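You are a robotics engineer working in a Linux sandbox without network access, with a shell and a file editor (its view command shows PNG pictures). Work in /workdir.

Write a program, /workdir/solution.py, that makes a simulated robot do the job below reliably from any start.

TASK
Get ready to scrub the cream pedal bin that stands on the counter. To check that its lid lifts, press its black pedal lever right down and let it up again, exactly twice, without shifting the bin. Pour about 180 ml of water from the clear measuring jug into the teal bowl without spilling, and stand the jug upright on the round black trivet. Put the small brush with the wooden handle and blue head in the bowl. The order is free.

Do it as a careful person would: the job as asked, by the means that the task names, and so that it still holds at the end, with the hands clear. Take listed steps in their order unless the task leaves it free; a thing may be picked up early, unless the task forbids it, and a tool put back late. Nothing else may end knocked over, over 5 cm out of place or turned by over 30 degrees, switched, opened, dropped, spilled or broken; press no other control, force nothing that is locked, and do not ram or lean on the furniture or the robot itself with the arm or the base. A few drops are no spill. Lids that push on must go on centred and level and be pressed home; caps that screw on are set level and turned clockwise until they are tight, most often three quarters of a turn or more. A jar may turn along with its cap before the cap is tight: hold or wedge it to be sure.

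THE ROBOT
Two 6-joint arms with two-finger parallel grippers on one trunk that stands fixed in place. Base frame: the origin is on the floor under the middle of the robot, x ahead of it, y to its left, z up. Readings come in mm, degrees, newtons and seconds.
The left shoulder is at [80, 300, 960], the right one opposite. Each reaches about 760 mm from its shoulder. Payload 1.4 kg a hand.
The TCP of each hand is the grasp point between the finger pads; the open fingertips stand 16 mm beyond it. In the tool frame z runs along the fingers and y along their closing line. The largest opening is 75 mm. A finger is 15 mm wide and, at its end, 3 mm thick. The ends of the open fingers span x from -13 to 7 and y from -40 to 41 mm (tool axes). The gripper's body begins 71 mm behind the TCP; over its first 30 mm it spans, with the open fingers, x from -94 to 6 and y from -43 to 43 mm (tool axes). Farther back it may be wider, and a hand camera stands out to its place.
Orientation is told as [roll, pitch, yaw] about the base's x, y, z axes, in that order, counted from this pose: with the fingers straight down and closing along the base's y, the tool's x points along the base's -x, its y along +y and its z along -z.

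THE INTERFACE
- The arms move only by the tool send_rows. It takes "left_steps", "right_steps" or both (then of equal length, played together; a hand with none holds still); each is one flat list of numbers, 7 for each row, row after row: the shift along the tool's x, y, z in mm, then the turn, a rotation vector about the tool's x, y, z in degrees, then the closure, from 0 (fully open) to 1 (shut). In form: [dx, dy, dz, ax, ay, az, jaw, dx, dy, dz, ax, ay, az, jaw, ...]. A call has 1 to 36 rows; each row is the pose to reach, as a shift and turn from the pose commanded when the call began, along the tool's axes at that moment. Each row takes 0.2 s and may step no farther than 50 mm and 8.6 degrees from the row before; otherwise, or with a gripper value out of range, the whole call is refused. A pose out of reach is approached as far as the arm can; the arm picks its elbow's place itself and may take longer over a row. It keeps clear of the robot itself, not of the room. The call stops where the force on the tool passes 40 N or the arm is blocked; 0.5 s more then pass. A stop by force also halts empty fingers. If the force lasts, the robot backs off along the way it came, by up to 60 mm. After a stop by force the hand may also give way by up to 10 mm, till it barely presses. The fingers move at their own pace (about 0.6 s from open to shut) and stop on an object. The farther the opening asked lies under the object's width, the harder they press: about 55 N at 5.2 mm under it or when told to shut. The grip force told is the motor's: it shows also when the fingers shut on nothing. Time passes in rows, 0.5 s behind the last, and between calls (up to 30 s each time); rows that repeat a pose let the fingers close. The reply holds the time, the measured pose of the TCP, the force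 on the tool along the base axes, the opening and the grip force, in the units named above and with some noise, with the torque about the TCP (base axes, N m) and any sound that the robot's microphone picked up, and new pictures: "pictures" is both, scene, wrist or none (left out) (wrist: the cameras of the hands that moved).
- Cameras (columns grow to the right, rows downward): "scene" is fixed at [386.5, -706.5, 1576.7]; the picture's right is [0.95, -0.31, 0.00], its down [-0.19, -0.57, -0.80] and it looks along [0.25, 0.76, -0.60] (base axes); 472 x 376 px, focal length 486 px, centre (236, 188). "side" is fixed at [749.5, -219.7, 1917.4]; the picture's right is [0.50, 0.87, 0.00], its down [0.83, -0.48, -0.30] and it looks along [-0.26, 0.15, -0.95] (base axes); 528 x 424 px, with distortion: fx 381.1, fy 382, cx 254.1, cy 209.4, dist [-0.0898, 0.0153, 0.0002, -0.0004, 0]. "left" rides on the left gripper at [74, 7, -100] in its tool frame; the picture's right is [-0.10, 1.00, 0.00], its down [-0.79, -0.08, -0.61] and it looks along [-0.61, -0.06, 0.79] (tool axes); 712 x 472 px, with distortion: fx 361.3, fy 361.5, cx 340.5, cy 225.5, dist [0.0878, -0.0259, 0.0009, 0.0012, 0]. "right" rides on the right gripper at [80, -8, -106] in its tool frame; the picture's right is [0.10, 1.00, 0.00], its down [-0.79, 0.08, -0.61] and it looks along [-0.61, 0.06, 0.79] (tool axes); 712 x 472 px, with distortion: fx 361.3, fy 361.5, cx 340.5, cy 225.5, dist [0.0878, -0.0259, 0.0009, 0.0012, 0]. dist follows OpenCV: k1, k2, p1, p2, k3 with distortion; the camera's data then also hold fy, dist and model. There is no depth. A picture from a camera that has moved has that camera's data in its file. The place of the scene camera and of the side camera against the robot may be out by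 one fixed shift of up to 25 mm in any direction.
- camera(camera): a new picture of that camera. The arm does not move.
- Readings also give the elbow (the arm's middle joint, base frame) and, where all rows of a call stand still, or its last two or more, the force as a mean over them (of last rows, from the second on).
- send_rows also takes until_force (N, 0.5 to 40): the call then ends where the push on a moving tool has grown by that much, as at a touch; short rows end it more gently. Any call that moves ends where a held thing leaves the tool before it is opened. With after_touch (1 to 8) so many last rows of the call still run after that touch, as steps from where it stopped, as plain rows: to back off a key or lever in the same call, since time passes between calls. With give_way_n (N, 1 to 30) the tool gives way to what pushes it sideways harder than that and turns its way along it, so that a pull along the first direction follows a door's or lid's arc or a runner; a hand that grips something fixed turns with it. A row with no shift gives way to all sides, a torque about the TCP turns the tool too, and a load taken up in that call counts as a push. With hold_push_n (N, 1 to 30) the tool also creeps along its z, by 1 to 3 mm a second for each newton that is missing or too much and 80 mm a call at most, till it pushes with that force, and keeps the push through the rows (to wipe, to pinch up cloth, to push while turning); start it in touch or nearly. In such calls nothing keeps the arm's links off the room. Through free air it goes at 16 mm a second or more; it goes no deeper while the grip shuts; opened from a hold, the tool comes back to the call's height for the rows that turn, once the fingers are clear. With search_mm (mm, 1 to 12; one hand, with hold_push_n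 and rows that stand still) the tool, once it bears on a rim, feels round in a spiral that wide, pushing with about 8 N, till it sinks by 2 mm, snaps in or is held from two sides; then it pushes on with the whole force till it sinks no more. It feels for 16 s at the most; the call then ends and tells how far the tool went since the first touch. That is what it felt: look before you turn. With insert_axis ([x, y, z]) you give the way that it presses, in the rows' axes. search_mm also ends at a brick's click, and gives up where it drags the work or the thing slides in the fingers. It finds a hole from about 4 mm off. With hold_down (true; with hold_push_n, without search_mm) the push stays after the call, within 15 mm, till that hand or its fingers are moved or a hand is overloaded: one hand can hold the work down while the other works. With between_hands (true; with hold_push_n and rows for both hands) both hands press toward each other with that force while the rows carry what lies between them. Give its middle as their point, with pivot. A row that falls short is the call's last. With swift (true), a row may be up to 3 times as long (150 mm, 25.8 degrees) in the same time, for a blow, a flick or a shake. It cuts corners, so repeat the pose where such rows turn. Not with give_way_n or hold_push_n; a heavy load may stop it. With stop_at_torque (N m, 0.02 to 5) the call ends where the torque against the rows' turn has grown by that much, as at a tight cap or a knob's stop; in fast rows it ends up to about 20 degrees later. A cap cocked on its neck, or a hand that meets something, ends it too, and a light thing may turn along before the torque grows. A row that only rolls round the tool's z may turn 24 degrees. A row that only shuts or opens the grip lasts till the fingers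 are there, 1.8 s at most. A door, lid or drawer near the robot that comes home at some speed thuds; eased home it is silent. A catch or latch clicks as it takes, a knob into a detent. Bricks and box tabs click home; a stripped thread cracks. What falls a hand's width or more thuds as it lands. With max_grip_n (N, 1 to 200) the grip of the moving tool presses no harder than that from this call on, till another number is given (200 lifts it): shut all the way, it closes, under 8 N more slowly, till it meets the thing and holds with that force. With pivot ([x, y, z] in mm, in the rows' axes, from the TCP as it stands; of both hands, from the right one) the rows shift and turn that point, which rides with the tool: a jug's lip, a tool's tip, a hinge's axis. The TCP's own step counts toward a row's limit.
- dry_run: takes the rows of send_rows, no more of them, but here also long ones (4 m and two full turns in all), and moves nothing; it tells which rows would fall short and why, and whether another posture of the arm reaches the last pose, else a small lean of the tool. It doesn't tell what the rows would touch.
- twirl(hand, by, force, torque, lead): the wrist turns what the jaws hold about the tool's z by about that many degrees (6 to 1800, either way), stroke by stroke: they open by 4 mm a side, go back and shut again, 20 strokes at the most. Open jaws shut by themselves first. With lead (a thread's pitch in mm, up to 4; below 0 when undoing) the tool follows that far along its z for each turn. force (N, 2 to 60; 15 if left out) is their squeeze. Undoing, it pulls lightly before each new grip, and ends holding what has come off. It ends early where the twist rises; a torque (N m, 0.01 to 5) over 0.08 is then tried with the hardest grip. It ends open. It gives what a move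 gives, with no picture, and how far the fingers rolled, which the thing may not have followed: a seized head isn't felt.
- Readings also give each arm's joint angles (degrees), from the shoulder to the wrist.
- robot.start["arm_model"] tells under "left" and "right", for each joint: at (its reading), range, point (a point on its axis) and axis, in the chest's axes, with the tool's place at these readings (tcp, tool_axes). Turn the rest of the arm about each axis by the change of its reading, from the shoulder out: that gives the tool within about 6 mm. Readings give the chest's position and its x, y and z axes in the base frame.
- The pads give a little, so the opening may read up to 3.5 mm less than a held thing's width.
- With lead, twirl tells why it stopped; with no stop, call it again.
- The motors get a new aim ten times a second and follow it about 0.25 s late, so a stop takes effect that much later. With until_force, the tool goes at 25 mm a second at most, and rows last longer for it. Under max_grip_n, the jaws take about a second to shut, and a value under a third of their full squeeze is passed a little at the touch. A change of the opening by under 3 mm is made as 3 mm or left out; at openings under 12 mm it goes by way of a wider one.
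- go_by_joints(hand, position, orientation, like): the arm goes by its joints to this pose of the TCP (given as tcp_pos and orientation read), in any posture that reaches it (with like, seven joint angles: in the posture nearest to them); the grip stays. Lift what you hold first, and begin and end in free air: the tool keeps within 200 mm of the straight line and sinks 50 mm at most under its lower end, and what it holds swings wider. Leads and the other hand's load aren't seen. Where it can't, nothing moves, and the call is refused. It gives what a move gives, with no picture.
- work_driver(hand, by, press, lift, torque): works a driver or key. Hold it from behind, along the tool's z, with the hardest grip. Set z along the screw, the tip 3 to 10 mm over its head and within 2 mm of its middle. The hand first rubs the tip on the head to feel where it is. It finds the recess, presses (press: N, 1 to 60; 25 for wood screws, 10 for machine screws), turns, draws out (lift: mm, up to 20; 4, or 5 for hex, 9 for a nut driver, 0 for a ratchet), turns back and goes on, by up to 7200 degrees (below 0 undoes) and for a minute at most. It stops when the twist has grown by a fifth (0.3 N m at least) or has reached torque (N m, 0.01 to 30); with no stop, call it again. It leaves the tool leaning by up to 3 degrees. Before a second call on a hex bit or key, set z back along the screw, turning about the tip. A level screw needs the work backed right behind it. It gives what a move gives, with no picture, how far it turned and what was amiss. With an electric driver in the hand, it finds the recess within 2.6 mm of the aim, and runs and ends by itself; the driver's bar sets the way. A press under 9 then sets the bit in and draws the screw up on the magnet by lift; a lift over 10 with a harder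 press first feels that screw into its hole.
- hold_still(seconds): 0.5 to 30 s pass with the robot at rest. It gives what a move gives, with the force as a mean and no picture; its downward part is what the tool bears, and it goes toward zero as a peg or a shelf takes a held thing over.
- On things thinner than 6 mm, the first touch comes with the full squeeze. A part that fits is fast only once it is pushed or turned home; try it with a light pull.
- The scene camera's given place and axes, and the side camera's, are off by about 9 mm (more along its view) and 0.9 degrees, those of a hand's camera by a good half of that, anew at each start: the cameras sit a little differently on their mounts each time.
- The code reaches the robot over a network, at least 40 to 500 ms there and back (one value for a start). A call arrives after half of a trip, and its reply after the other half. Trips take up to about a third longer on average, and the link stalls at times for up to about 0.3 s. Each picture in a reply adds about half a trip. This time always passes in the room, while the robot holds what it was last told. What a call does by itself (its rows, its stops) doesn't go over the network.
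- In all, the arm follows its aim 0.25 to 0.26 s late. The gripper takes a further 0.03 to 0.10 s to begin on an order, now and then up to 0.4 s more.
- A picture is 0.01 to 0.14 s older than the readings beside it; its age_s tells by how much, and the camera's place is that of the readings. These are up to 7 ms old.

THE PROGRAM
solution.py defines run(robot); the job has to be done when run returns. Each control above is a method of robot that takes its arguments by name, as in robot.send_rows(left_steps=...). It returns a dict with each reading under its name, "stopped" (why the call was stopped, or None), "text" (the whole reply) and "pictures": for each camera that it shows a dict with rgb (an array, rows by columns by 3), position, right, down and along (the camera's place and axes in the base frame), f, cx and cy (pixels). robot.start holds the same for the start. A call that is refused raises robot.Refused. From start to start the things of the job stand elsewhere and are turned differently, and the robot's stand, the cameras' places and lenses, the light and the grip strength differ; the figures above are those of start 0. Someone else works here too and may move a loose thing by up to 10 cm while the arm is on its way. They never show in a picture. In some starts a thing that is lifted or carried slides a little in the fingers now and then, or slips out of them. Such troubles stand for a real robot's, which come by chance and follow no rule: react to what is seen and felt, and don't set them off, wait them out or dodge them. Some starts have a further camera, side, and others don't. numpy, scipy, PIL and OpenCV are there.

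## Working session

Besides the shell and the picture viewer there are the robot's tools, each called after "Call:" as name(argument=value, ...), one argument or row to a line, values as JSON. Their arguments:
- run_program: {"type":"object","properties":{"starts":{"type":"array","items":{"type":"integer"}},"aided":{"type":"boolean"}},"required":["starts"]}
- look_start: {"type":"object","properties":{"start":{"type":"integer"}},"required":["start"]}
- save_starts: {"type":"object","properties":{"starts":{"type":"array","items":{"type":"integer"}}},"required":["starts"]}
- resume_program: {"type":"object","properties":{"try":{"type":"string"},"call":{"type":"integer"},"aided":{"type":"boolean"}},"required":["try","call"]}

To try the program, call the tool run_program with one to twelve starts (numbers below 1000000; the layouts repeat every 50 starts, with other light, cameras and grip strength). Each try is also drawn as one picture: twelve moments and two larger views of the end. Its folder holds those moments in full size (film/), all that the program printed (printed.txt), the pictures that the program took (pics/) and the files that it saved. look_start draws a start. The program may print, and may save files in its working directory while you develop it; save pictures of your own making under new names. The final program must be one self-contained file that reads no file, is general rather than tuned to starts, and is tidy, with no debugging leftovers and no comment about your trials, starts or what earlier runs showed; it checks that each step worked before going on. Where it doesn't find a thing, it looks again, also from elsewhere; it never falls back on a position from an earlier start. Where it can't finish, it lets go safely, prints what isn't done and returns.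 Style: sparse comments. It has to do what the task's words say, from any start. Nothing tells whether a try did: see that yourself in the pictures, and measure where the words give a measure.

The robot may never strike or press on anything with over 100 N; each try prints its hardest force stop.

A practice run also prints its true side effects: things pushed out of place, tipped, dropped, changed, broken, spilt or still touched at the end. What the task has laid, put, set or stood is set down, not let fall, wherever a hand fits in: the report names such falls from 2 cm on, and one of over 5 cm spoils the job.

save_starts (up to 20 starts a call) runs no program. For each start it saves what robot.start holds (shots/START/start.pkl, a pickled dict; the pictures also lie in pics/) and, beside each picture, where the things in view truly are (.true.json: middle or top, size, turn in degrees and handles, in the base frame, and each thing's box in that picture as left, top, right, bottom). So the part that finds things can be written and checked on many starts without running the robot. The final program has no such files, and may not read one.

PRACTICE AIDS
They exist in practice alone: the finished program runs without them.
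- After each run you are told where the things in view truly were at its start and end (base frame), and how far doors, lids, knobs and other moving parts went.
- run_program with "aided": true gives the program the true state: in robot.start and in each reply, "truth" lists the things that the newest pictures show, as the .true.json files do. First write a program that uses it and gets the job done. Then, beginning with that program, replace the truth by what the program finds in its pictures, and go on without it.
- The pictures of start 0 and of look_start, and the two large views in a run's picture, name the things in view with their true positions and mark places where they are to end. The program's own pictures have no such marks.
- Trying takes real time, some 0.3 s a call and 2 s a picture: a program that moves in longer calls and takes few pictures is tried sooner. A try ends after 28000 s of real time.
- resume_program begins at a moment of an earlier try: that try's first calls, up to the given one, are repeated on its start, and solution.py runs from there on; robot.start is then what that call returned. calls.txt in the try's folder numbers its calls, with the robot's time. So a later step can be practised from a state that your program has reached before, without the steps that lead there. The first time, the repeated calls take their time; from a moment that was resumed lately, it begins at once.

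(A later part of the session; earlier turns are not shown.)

```bash
cd /workdir && ls && ls dev && wc -l dev/parts/* && cp -r dev/parts dev/parts_039 && cat dev/parts/0_head.py dev/parts/1_view.py
```

```text
dev
pics
runs
shots
solution.py
start0
view
ba.py
ba_004_start0.pkl
ba_004_start2.pkl
ba_004_start5.pkl
ba_004_start8.pkl
base.py
bfind.py
build.sh
cal_004_start0.pkl
cal_004_start2.pkl
cal_004_start5.pkl
cal_004_start8.pkl
cal_008_0.pkl
cal_008_2.pkl
cal_008_24.pkl
cal_008_26.pkl
cal_008_27.pkl
cal_008_8.pkl
cand.pkl
dump.py
e1.py
e10.py
e11.py
e12.py
e13.py
e14.py
e2.py
e3.py
e4.py
e5.py
e6.py
e7.py
e8.py
e9.py
ed.py
final.py
fmt.py
inh.py
inhand.pkl
kin.py
lg.py
lib.py
logs.py
m1.txt
m2.txt
mkfind.py
mock.py
mock2.py
mock3.py
mont.py
moves.py
mp.py
n.sh
p.py
parts
parts_014
parts_019
parts_028
parts_031
parts_032
parts_034
parts_035
parts_038
replay.py
s.py
s.sh
slip105.pkl
spy.py
summ.py
t1.py
t10.py
t11.py
t12.py
t13.py
t14.py
t15.py
t16.py
t17.py
t18.py
t19.py
t2.py
t20.py
t21.py
t22.py
t23.py
t24.py
t25.py
t26.py
t27.py
t28.py
t29.py
t3.py
t30.py
t31.py
t32.py
t33.py
t34.py
t35.py
t36.py
t37.py
t38.py
t39.py
t4.py
t40.py
t41.py
t5.py
t50.py
t51.py
t52.py
t53.py
t54.py
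t55.py
t56.py
t57.py
t6.py
t60.py
t61.py
t62.py
t63.py
t64.py
t65.py
t7.py
t70.py
t71.py
t72.py
t73.py
t74.py
t75.py
t76.py
t77.py
t78.py
t79.py
t8.py
t80.py
t81.py
t9.py
ties.pkl
trail.py
vis.py
vol.py
  209 dev/parts/0_head.py
  215 dev/parts/1_view.py
  379 dev/parts/2_shapes.py
  248 dev/parts/3_arm.py
  233 dev/parts/4_scene.py
  374 dev/parts/5_job.py
 1658 total
"""Try the bin's pedal twice, pour 180 ml into the bowl, stand the jug on the trivet
and lay the brush in the bowl.

Lengths are in mm and angles in degrees; poses are 4x4 matrices in the base frame.
"""
from contextlib import suppress
from functools import cached_property, lru_cache

import cv2
import numpy as np
from numpy.linalg import inv, norm
from scipy.spatial.distance import cdist
from scipy.spatial.transform import Rotation

COUNTER = 915.0
POUR_ML = 180.0
X, Y, Z = np.eye(3)


class Trouble(Exception):
    """A step has not worked."""


class NoVantage(Trouble):
    """No free hand can get to a view of a thing."""


# ---------------------------------------------------------------- geometry

def sin(degrees):
    return np.sin(np.radians(degrees))


def cos(degrees):
    return np.cos(np.radians(degrees))


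def heading(v):
    return np.degrees(np.arctan2(v[..., 1], v[..., 0]))


def wrap(degrees):
    return (degrees + 180) % 360 - 180


def unit(v):
    return v / (norm(v, axis=-1, keepdims=True) + 1e-9)


def vec(*parts):
    return np.stack(np.broadcast_arrays(*parts), -1).astype(float)


def grid(*axes):
    return vec(*np.meshgrid(*axes, indexing="ij")).reshape(-1, len(axes))


def pose(shift=(0, 0, 0), turn=(0, 0, 0)):
    """Poses from shifts and rotation vectors."""
    shift, turn = np.broadcast_arrays(np.asarray(shift, float), np.radians(turn))
    T = np.zeros(shift.shape[:-1] + (4, 4))
    T[..., :3, :3] = Rotation.from_rotvec(turn.reshape(-1, 3).copy()).as_matrix().reshape(shift.shape + (3,))
    T[..., :3, 3] = shift
    T[..., 3, 3] = 1
    return T


def turn_of(T):
    return Rotation.from_matrix(T[..., :3, :3]).as_rotvec(degrees=True)


def tilt_of(T):
    return np.degrees(np.arccos(np.clip(T[..., 2, 2], -1, 1)))


def turned(axis, degrees):
    return pose(turn=np.multiply.outer(degrees, axis))


def standing(x, y, yaw=0.0, z=COUNTER):
    return pose(vec(x, y, z), vec(0, 0, yaw))


def carry(T, points):
    """Points given in the frames T, in the frame that T is given in."""
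    points = np.asarray(points, float)
    if points.ndim == 1:
        return T[..., :3, :3] @ points + T[..., :3, 3]
    return points @ np.swapaxes(T[..., :3, :3], -1, -2) + T[..., None, :3, 3]


def tool(place, yaw, lean, roll=0.0):
    """A hand whose fingers lean from straight down toward the heading yaw."""
    return pose(place, vec(0, 0, yaw)) @ turned(Y, 180.0 - lean) @ turned(Z, roll)


def within(A, B, mm, degrees):
    change = inv(A) @ B
    return (norm(change[..., :3, 3], axis=-1) < mm) & (norm(turn_of(change), axis=-1) < degrees)


def between(A, B, mm, degrees):
    """Even steps from A, which is left out, to B."""
    shift, turn = B[:3, 3] - A[:3, 3], turn_of(inv(A) @ B)
    count = int(max(1, np.ceil(norm(shift) / mm), np.ceil(norm(turn) / degrees)))
    share = np.arange(1, count + 1)[:, None] / count
    return pose(share * shift) @ A @ pose(turn=share * turn)


def through(poses, mm, degrees):
    return np.concatenate([between(A, B, mm, degrees) for A, B in zip(poses, poses[1:])])


def robust_fit(residuals, x, sigma, scales):
    """Least squares that shuts out ever smaller outliers, with a prior around zero."""
    for scale in scales:
        r = residuals(x)
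        J = np.array([residuals(x + 1e-3 * step) - r for step in np.eye(len(x))]).T / 1e-3
        JW = J.T / (1 + (r / scale) ** 2) ** 2 / scale
        x = x - np.linalg.solve(JW @ J + np.diag(sigma ** -2.0), JW @ r + x / sigma ** 2)
    return x


def climb(score, x, spread, rounds=14, count=120):
    """The best parameters near x and their score; score takes many sets at once."""
    random = np.random.default_rng(0)
    best = mean = np.array(x, float)
    cover = np.diag(np.square(spread, dtype=float))
    for _ in range(rounds):
        guesses = np.vstack([best, mean, random.multivariate_normal(mean, cover, count)])
        scores = score(guesses)
        elite = guesses[np.argsort(-scores)[:count // 8]]
        cover = 0.3 * cover + 0.7 * (elite - mean).T @ (elite - mean) / len(elite)
        best, mean = elite[0], elite.mean(0)
    return best, scores.max()


def peaks(score, guesses, count, apart):
    """The best of the guesses, no two of them nearer than apart in all parameters."""
    scores = np.concatenate([score(part) for part in np.array_split(guesses, len(guesses) // 500 + 1)])
    found = []
    while len(found) < count and np.isfinite(scores).any():
        found.append(guesses[scores.argmax()])
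        scores[(abs(guesses - found[-1]) < apart).all(1)] = -np.inf
    return found


# -------------------------------------------------------------- kinematics

BASES = {"left": vec(60, 300, 960), "right": vec(60, -300, 960)}
SHOULDER, UPPER_ARM, FOREARM, WRIST = 20.0, 264.0, 252.2, 74.0
TCP = vec(43.8, 0, 166.4)
CHAIN = ((0 * Z, Z), (SHOULDER * X, Y), (UPPER_ARM * Z, Y), (FOREARM * Z, Y), (WRIST * Z, -X), (0 * Z, Z))
LOWEST = vec(-100, -70, 18, -70, -83, -109)
HIGHEST = vec(100, 114, 158, 97, 83, 109)
STIFFNESS = vec(80, 80, 80, 10, 10, 10) * 1000 * np.pi / 180  # N mm per degree
FRICTION = vec(0.15, 0.45, 0.35, 0.25, 0.1, 0.2)  # degrees by which a joint trails its command


def links(base, q):
    """The frames of the six joints and of the tool."""
    T, frames = pose(base), []
    for (shift, axis), angle in zip(CHAIN, np.moveaxis(q, -1, 0)):
        T = T @ pose(shift, np.multiply.outer(angle, axis))
        frames.append(T)
    return frames + [T @ pose(TCP)]


def forward(base, q):
    return links(base, q)[-1]


def inverse(base, T):
    """Joint angles for tool poses; beyond reach the elbow's angle is zero."""
    x, z = T[..., :3, 0], T[..., :3, 2]
    wrist = carry(T, -TCP) - base
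    swing = heading(wrist)
    out, across = vec(cos(swing), sin(swing), 0), vec(-sin(swing), cos(swing), 0)
    pitch = heading(vec(z[..., 2], (z * out).sum(-1))) % 360
    side = np.degrees(np.arcsin(np.clip((z * across).sum(-1), -1, 1)))
    hinge = cos(pitch)[..., None] * out - sin(pitch)[..., None] * Z
    roll = heading(vec((hinge * x).sum(-1), (np.cross(hinge, x) * z).sum(-1)))
    span = vec(wrist[..., 2] - WRIST * cos(pitch), (wrist * out).sum(-1) - WRIST * sin(pitch) - SHOULDER)
    bend = ((span ** 2).sum(-1) - UPPER_ARM ** 2 - FOREARM ** 2) / (2 * UPPER_ARM * FOREARM)
    elbow = np.degrees(np.arccos(np.clip(bend, -1, 1)))
    shoulder = heading(span) - heading(vec(UPPER_ARM + FOREARM * cos(elbow), FOREARM * sin(elbow)))
    return vec(swing, shoulder, elbow, pitch - shoulder - elbow, side, roll)


def joint_room(q):
    return np.minimum(q - LOWEST, HIGHEST - q).min(-1)


def give(base, q, load):
    """How far the soft joints yield; load tells a force and where it acts from the tool's pose."""
    *joints, T = links(base, q)
    force, at = load(T)
    levers = [np.cross(J[..., :3, :3] @ axis, at - J[..., :3, 3]) for J, (_, axis) in zip(joints, CHAIN)]
    return vec(*((lever * force).sum(-1) for lever in levers)) / STIFFNESS


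def droop(q):
    """What the hand's own weight adds to the joints' angles, unseen by the motors."""
    return vec(0, 1.7, -1.4, 0.9, 0.3, 0) * give(0 * Z, q, lambda T: (-Z, carry(T, (-44, 0, -110))))


def read_pose(reply, hand):
    turn = Rotation.from_euler("xyz", reply[hand + "_orientation"], degrees=True).as_rotvec(degrees=True)
    return pose(reply[hand + "_tcp_pos"], turn) @ turned(Y, 180.0)

# ---------------------------------------------------------------- pictures

# The open right hand as its own camera sees it, in the tool frame; the left is its mirror image.
HAND_OUTLINE = (
    [(-24.3, -58.3, -68.1), (3.8, -61.8, -68.1), (5.9, -60.4, -62.5), (5.7, -60.4, -51), (7, -58.6, -47.4),
     (6.6, -44.2, -12), (6.3, -39.6, 15.7), (4.7, -37.4, 16.6), (-5.5, -37.4, 16.7), (-19.1, -37.5, 1.9),
     (-41.1, -37.8, -33.4)],
    [(7.4, -24.5, -63.2), (7.6, -5.7, -63.3), (5.8, -3.2, -63.2), (3.2, -2, -63.2), (1.3, -2.3, -69.4)],
    [(0.6, -1.5, -69.7), (0.5, 18.8, -69.7)],
    [(-51.1, 37.6, -45.7), (-19.1, 37.5, 1.3), (-5.5, 37.4, 16.7), (4.7, 37.5, 16.6), (6.2, 39.5, 15.7),
     (6.7, 44.1, -12), (7.8, 60.2, -54), (8.1, 60, -62), (-36, 59.9, -62.1)])
FINGER = np.array([(6, 0, 17), (-6, 0, 17), (7, 2, 16), (8, 23, -50), (8, 24, -70), (8, 0, -70), (-19, 0, 2),
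                   (-67, 0, -70), (-67, 23, -70)], float)
PALM = grid((-90, 8), (-44, 44), (-125, -63))
ONE = 4096  # stands for 1.0 in a layer


def sample(image, pixels):
    flat = np.clip(pixels, -9, 9999).reshape(-1, pixels.shape[-2], 2).astype(np.float32)
    return cv2.remap(image, flat, None, cv2.INTER_LINEAR).reshape(pixels.shape[:-1] + image.shape[2:])


def line(corners, step=4.0):
    """Points along a line through the corners, each with a second point that gives its direction."""
    corners = np.asarray(corners, float)
    run = np.r_[0, np.cumsum(norm(np.diff(corners, axis=0), axis=1))]
    count = max(1, round(run[-1] / step))
    at = (np.arange(count) + 0.5) * run[-1] / count + vec(0, 0.1)[:, None]
    return vec(*(np.interp(at, run, part) for part in corners.T))


def lines(*parts):
    return np.concatenate(parts, -2)


def placed(T, outline):
    return np.stack([carry(T, points) for points in outline])


def layer(count):
    """Keep only the latest few images that a method makes, and as short integers, to save memory."""
    return lambda make: lru_cache(count)(lambda *key: np.round(ONE * make(*key)).astype(np.int16))


class View:
    """A picture with its camera's pose T."""

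    def __init__(self, picture):
        self.rgb = np.ascontiguousarray(picture["rgb"], np.uint8)
        self.focal = vec(picture["f"], picture.get("fy", picture["f"]))
        self.centre = vec(picture["cx"], picture["cy"])
        self.dist = np.array(picture.get("dist", np.zeros(5)), float)
        axes = Rotation.from_matrix(vec(picture["right"], picture["down"], picture["along"]))
        self.T = pose(picture["position"], axes.as_rotvec(degrees=True))
        self.free = np.ones(self.rgb.shape[:2], np.uint8)

    @property
    def eye(self):
        return self.T[:3, 3]

    def project(self, points, T=None):
        p = carry(inv(self.T if T is None else T), points)
        depth = np.maximum(p[..., 2], 1.0)
        x, y = p[..., 0] / depth, p[..., 1] / depth
        k1, k2, p1, p2, k3 = self.dist
        r = np.minimum(x * x + y * y, 2.0)
        gain = 1 + r * (k1 + r * (k2 + r * k3)) + np.clip(2 * (p1 * y + p2 * x), -0.1, 0.1)
        return vec(x * gain + p2 * r, y * gain + p1 * r) * self.focal + self.centre

    def rays(self, pixels):
        flat = ((pixels - self.centre) / self.focal).reshape(-1, 1, 2)
        flat = cv2.undistortPointsIter(flat, np.eye(3), self.dist, None, None, (3, 20, 1e-7))[:, 0]
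        return vec(flat[:, 0], flat[:, 1], 1)

    def hide(self, points, T=None):
        """Leave out what lies behind the hull of these points."""
        hull = cv2.convexHull(np.clip(self.project(points, T), -4000, 4000).round().astype(np.int32))
        cv2.fillConvexPoly(self.free, hull, 0)
        cv2.polylines(self.free, [hull], True, 0, 7)

    @cached_property
    def features(self):
        grey = cv2.cvtColor(self.rgb, cv2.COLOR_RGB2GRAY)
        grey = (255 * (grey / max(grey.max(), 1)) ** 0.7).astype(np.uint8)
        sift = cv2.SIFT_create(2000, contrastThreshold=0.012)
        keys, marks = sift.detectAndCompute(grey, self.free)
        if len(keys) < 2:
            return np.ones((2, 3)), np.zeros((2, 128))
        return self.rays(np.array([key.pt for key in keys])), np.float16(np.sqrt(marks / marks.sum(1, keepdims=True)))

    @layer(10)
    def edges(self):
        """Edge directions as doubled angles, so that speckle cancels; faint edges count like strong ones."""
        image = cv2.GaussianBlur(np.sqrt(self.rgb + np.float32(10)), (0, 0), 0.7)
        across, down = cv2.Scharr(image, -1, 1, 0), cv2.Scharr(image, -1, 0, 1)
        power = (across ** 2 + down ** 2).sum(2)
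        scale = power + cv2.GaussianBlur(power, (0, 0), 3) + 3 * np.percentile(power, 20) + 0.1
        return np.dstack([(down ** 2 - across ** 2).sum(2) / scale, -2 * (across * down).sum(2) / scale])

    @layer(10)
    def redness(self, faint):
        """How far each pixel stands out in red from those around it."""
        light = np.log(cv2.GaussianBlur(self.rgb + np.float32(10), (0, 0), 0.5))
        red = light[..., 0] - light[..., 1]
        red -= cv2.GaussianBlur(red, (0, 0), 5)
        return red / np.sqrt(red ** 2 + cv2.GaussianBlur(red ** 2, (0, 0), 4) + faint ** 2)

    @layer(10)
    def tints(self):
        light = np.log(cv2.GaussianBlur(self.rgb, (0, 0), 1.2) + np.float32(6))
        tints = light[..., ::2] - light[..., 1:2]
        return np.dstack([tints - np.median(tints, (0, 1)), light[..., 1] - np.percentile(light[..., 1], 90)])

    @layer(24)
    def softened(self, blur, source, *options):
        return cv2.GaussianBlur(np.float32(source(self, *options).T * self.free.T).T, (0, 0), blur) / ONE

    # Each test tells for each point how well it fits, up to 1, and whether it is in the picture.

    def resembles(self, points, tint):
        """A tint is the logarithm of red over green, blue over green and brightness."""
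        pixels = self.project(points)
        off, shown = (sample(self.tints(), pixels) / ONE - tint) / vec(0.22, 0.2, 0.8), sample(self.free, pixels)
        return np.exp(-0.5 * (off ** 2).sum(-1)) * shown, shown

    def printed(self, points, legible, blur):
        """Print close to the camera has to be bold to count."""
        pixels, close = self.project(points), norm(points.reshape(-1, 3).mean(0) - self.eye) < 160
        red = sample(self.softened(blur, View.redness, 0.1 if close else 0.02), pixels) / ONE
        return legible * red, legible * sample(self.free, pixels)

    def follows(self, outline, blur):
        pixels, ahead = self.project(outline)
        (x, y), edge = np.moveaxis(unit(ahead - pixels), -1, 0), sample(self.softened(blur, View.edges), pixels) / ONE
        return edge[..., 0] * (x * x - y * y) + edge[..., 1] * 2 * x * y, sample(self.free, pixels)


def matches(a, b, most=120):
    """The rays of two views toward the same spots."""
    (rays_a, marks_a), (rays_b, marks_b) = a.features, b.features
    likeness = np.float32(marks_a) @ np.float32(marks_b).T
    index, partner = np.arange(len(likeness)), likeness.argmax(1)
    first, mutual = likeness[index, partner], likeness.max(0)[partner]
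    likeness[index, partner] = 0
    good = (first == mutual) & (1 - first < 0.65 * (1 - likeness.max(1)))
    pairs = np.stack([rays_a[good], rays_b[partner[good]]], 1)
    if len(pairs) < 20:
        return pairs[:0]
    _, fits = cv2.findEssentialMat(pairs[:, 0, :2].copy(), pairs[:, 1, :2].copy(), np.eye(3), cv2.RANSAC, 0.999, 0.003)
    if fits is None or fits.sum() < 15:
        return pairs[:0]
    return np.random.default_rng(0).permutation(pairs[fits[:, 0] > 0])[:most]


class Ties:
    """Spots seen in pairs of views."""

    def __init__(self, views, pairs):
        found = [matches(views[a], views[b]) for a, b in pairs]
        self.rays = np.concatenate(found)
        self.views = np.repeat(pairs, [len(rays) for rays in found], axis=0)
        self.on_counter = np.zeros(len(self.rays), bool)

    def sights(self, cameras):
        T = cameras[self.views.T]
        return (*unit(np.einsum("knij,nkj->kni", T[..., :3, :3], self.rays)), *T[..., :3, 3])

    def errors(self, cameras):
        """In about pixels: how far the rays pass each other, and how far they meet off the counter."""
        a, b, eye_a, eye_b = self.sights(cameras)
        normal_a, normal_b = np.cross(eye_b - eye_a, a), np.cross(eye_b - eye_a, b)
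        passing = (normal_a * b).sum(1) / np.sqrt((normal_a ** 2 + normal_b ** 2).sum(1) + 1)
        spot = eye_a + a * ((COUNTER - eye_a[:, 2]) / np.minimum(a[:, 2], -0.01))[:, None]
        height = (np.cross(unit(spot - eye_b), b) * unit(normal_b)).sum(1)
        return 500 * np.r_[passing, 0.7 * height[self.on_counter]]

    def find_counter(self, cameras, doubt=24):
        """Mark the spots that lie in one nearly level plane at about the counter's height; gives their x."""
        a, b, eye_a, eye_b = self.sights(cameras)
        normal = np.cross(b, np.cross(a, b))
        depth = ((eye_b - eye_a) * normal).sum(1) / ((a * normal).sum(1) + 1e-9)
        x, y, z = (eye_a + a * depth[:, None]).T
        slack = 0.7 + abs(depth * a[:, 2]) / (500 * norm(normal, axis=1) + 1)

        def lying_in(plane):
            height, along, across = plane.T[..., None]
            above = z - height - along * (x - np.median(x)) - across * (y - np.median(y))
            return (abs(above) < slack) & (a[:, 2] < -0.12)

        planes = grid(*(np.arange(-n, n + 1) for n in (doubt, doubt // 2, doubt // 4))) / vec(1, 400, 400) + COUNTER * X
        self.on_counter = lying_in(peaks(lambda plane: lying_in(plane).mean(1), planes, 1, 1)[0])
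        return x[self.on_counter]


def fit_mount(hand, views, mount):
    """The camera's true pose on the hand, from the outline of the open fingers."""
    side = 1 if hand == "right" else -1
    outline = (lines(*map(line, HAND_OUTLINE)) * vec(1, side, 1))[::side]
    mean = np.log(np.mean([view.rgb for view in views], (0, 3)) + 15).astype(np.float32)

    def contrast(x, image, reach):
        here, ahead = (views[0].project(points, mount @ pose(x[:, :3], x[:, 3:])) for points in outline)
        out = reach * unit(ahead - here)[..., ::-1] * vec(1, -1)
        outer, inner = sample(image, here + out), sample(image, here - out)
        steps = np.where(np.minimum(outer, inner) < 2.7, 0.4, np.tanh(1.5 * (outer - inner)))
        return steps.mean(1) - 0.003 * (x[:, 3:] ** 2).sum(1)

    rough = cv2.GaussianBlur(mean, (0, 0), 4)
    guesses = grid(np.arange(-15, 16, 3), np.arange(-15, 16, 3), np.arange(-32, 33, 4), 0, 0, 0)
    x = peaks(lambda x: contrast(x, rough, 7), guesses, 1, 1)[0]
    for reach in (4, 1):
        image = cv2.GaussianBlur(mean, (0, 0), 0.7 * reach)
        x, score = climb(lambda x: contrast(x, image, reach), x, (*reach * vec(0.4, 0.4, 0.6), 0.3, 0.3, 0.3), 20)
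    return mount @ pose(x[:3], x[3:]) if score > 0.15 else mount
```

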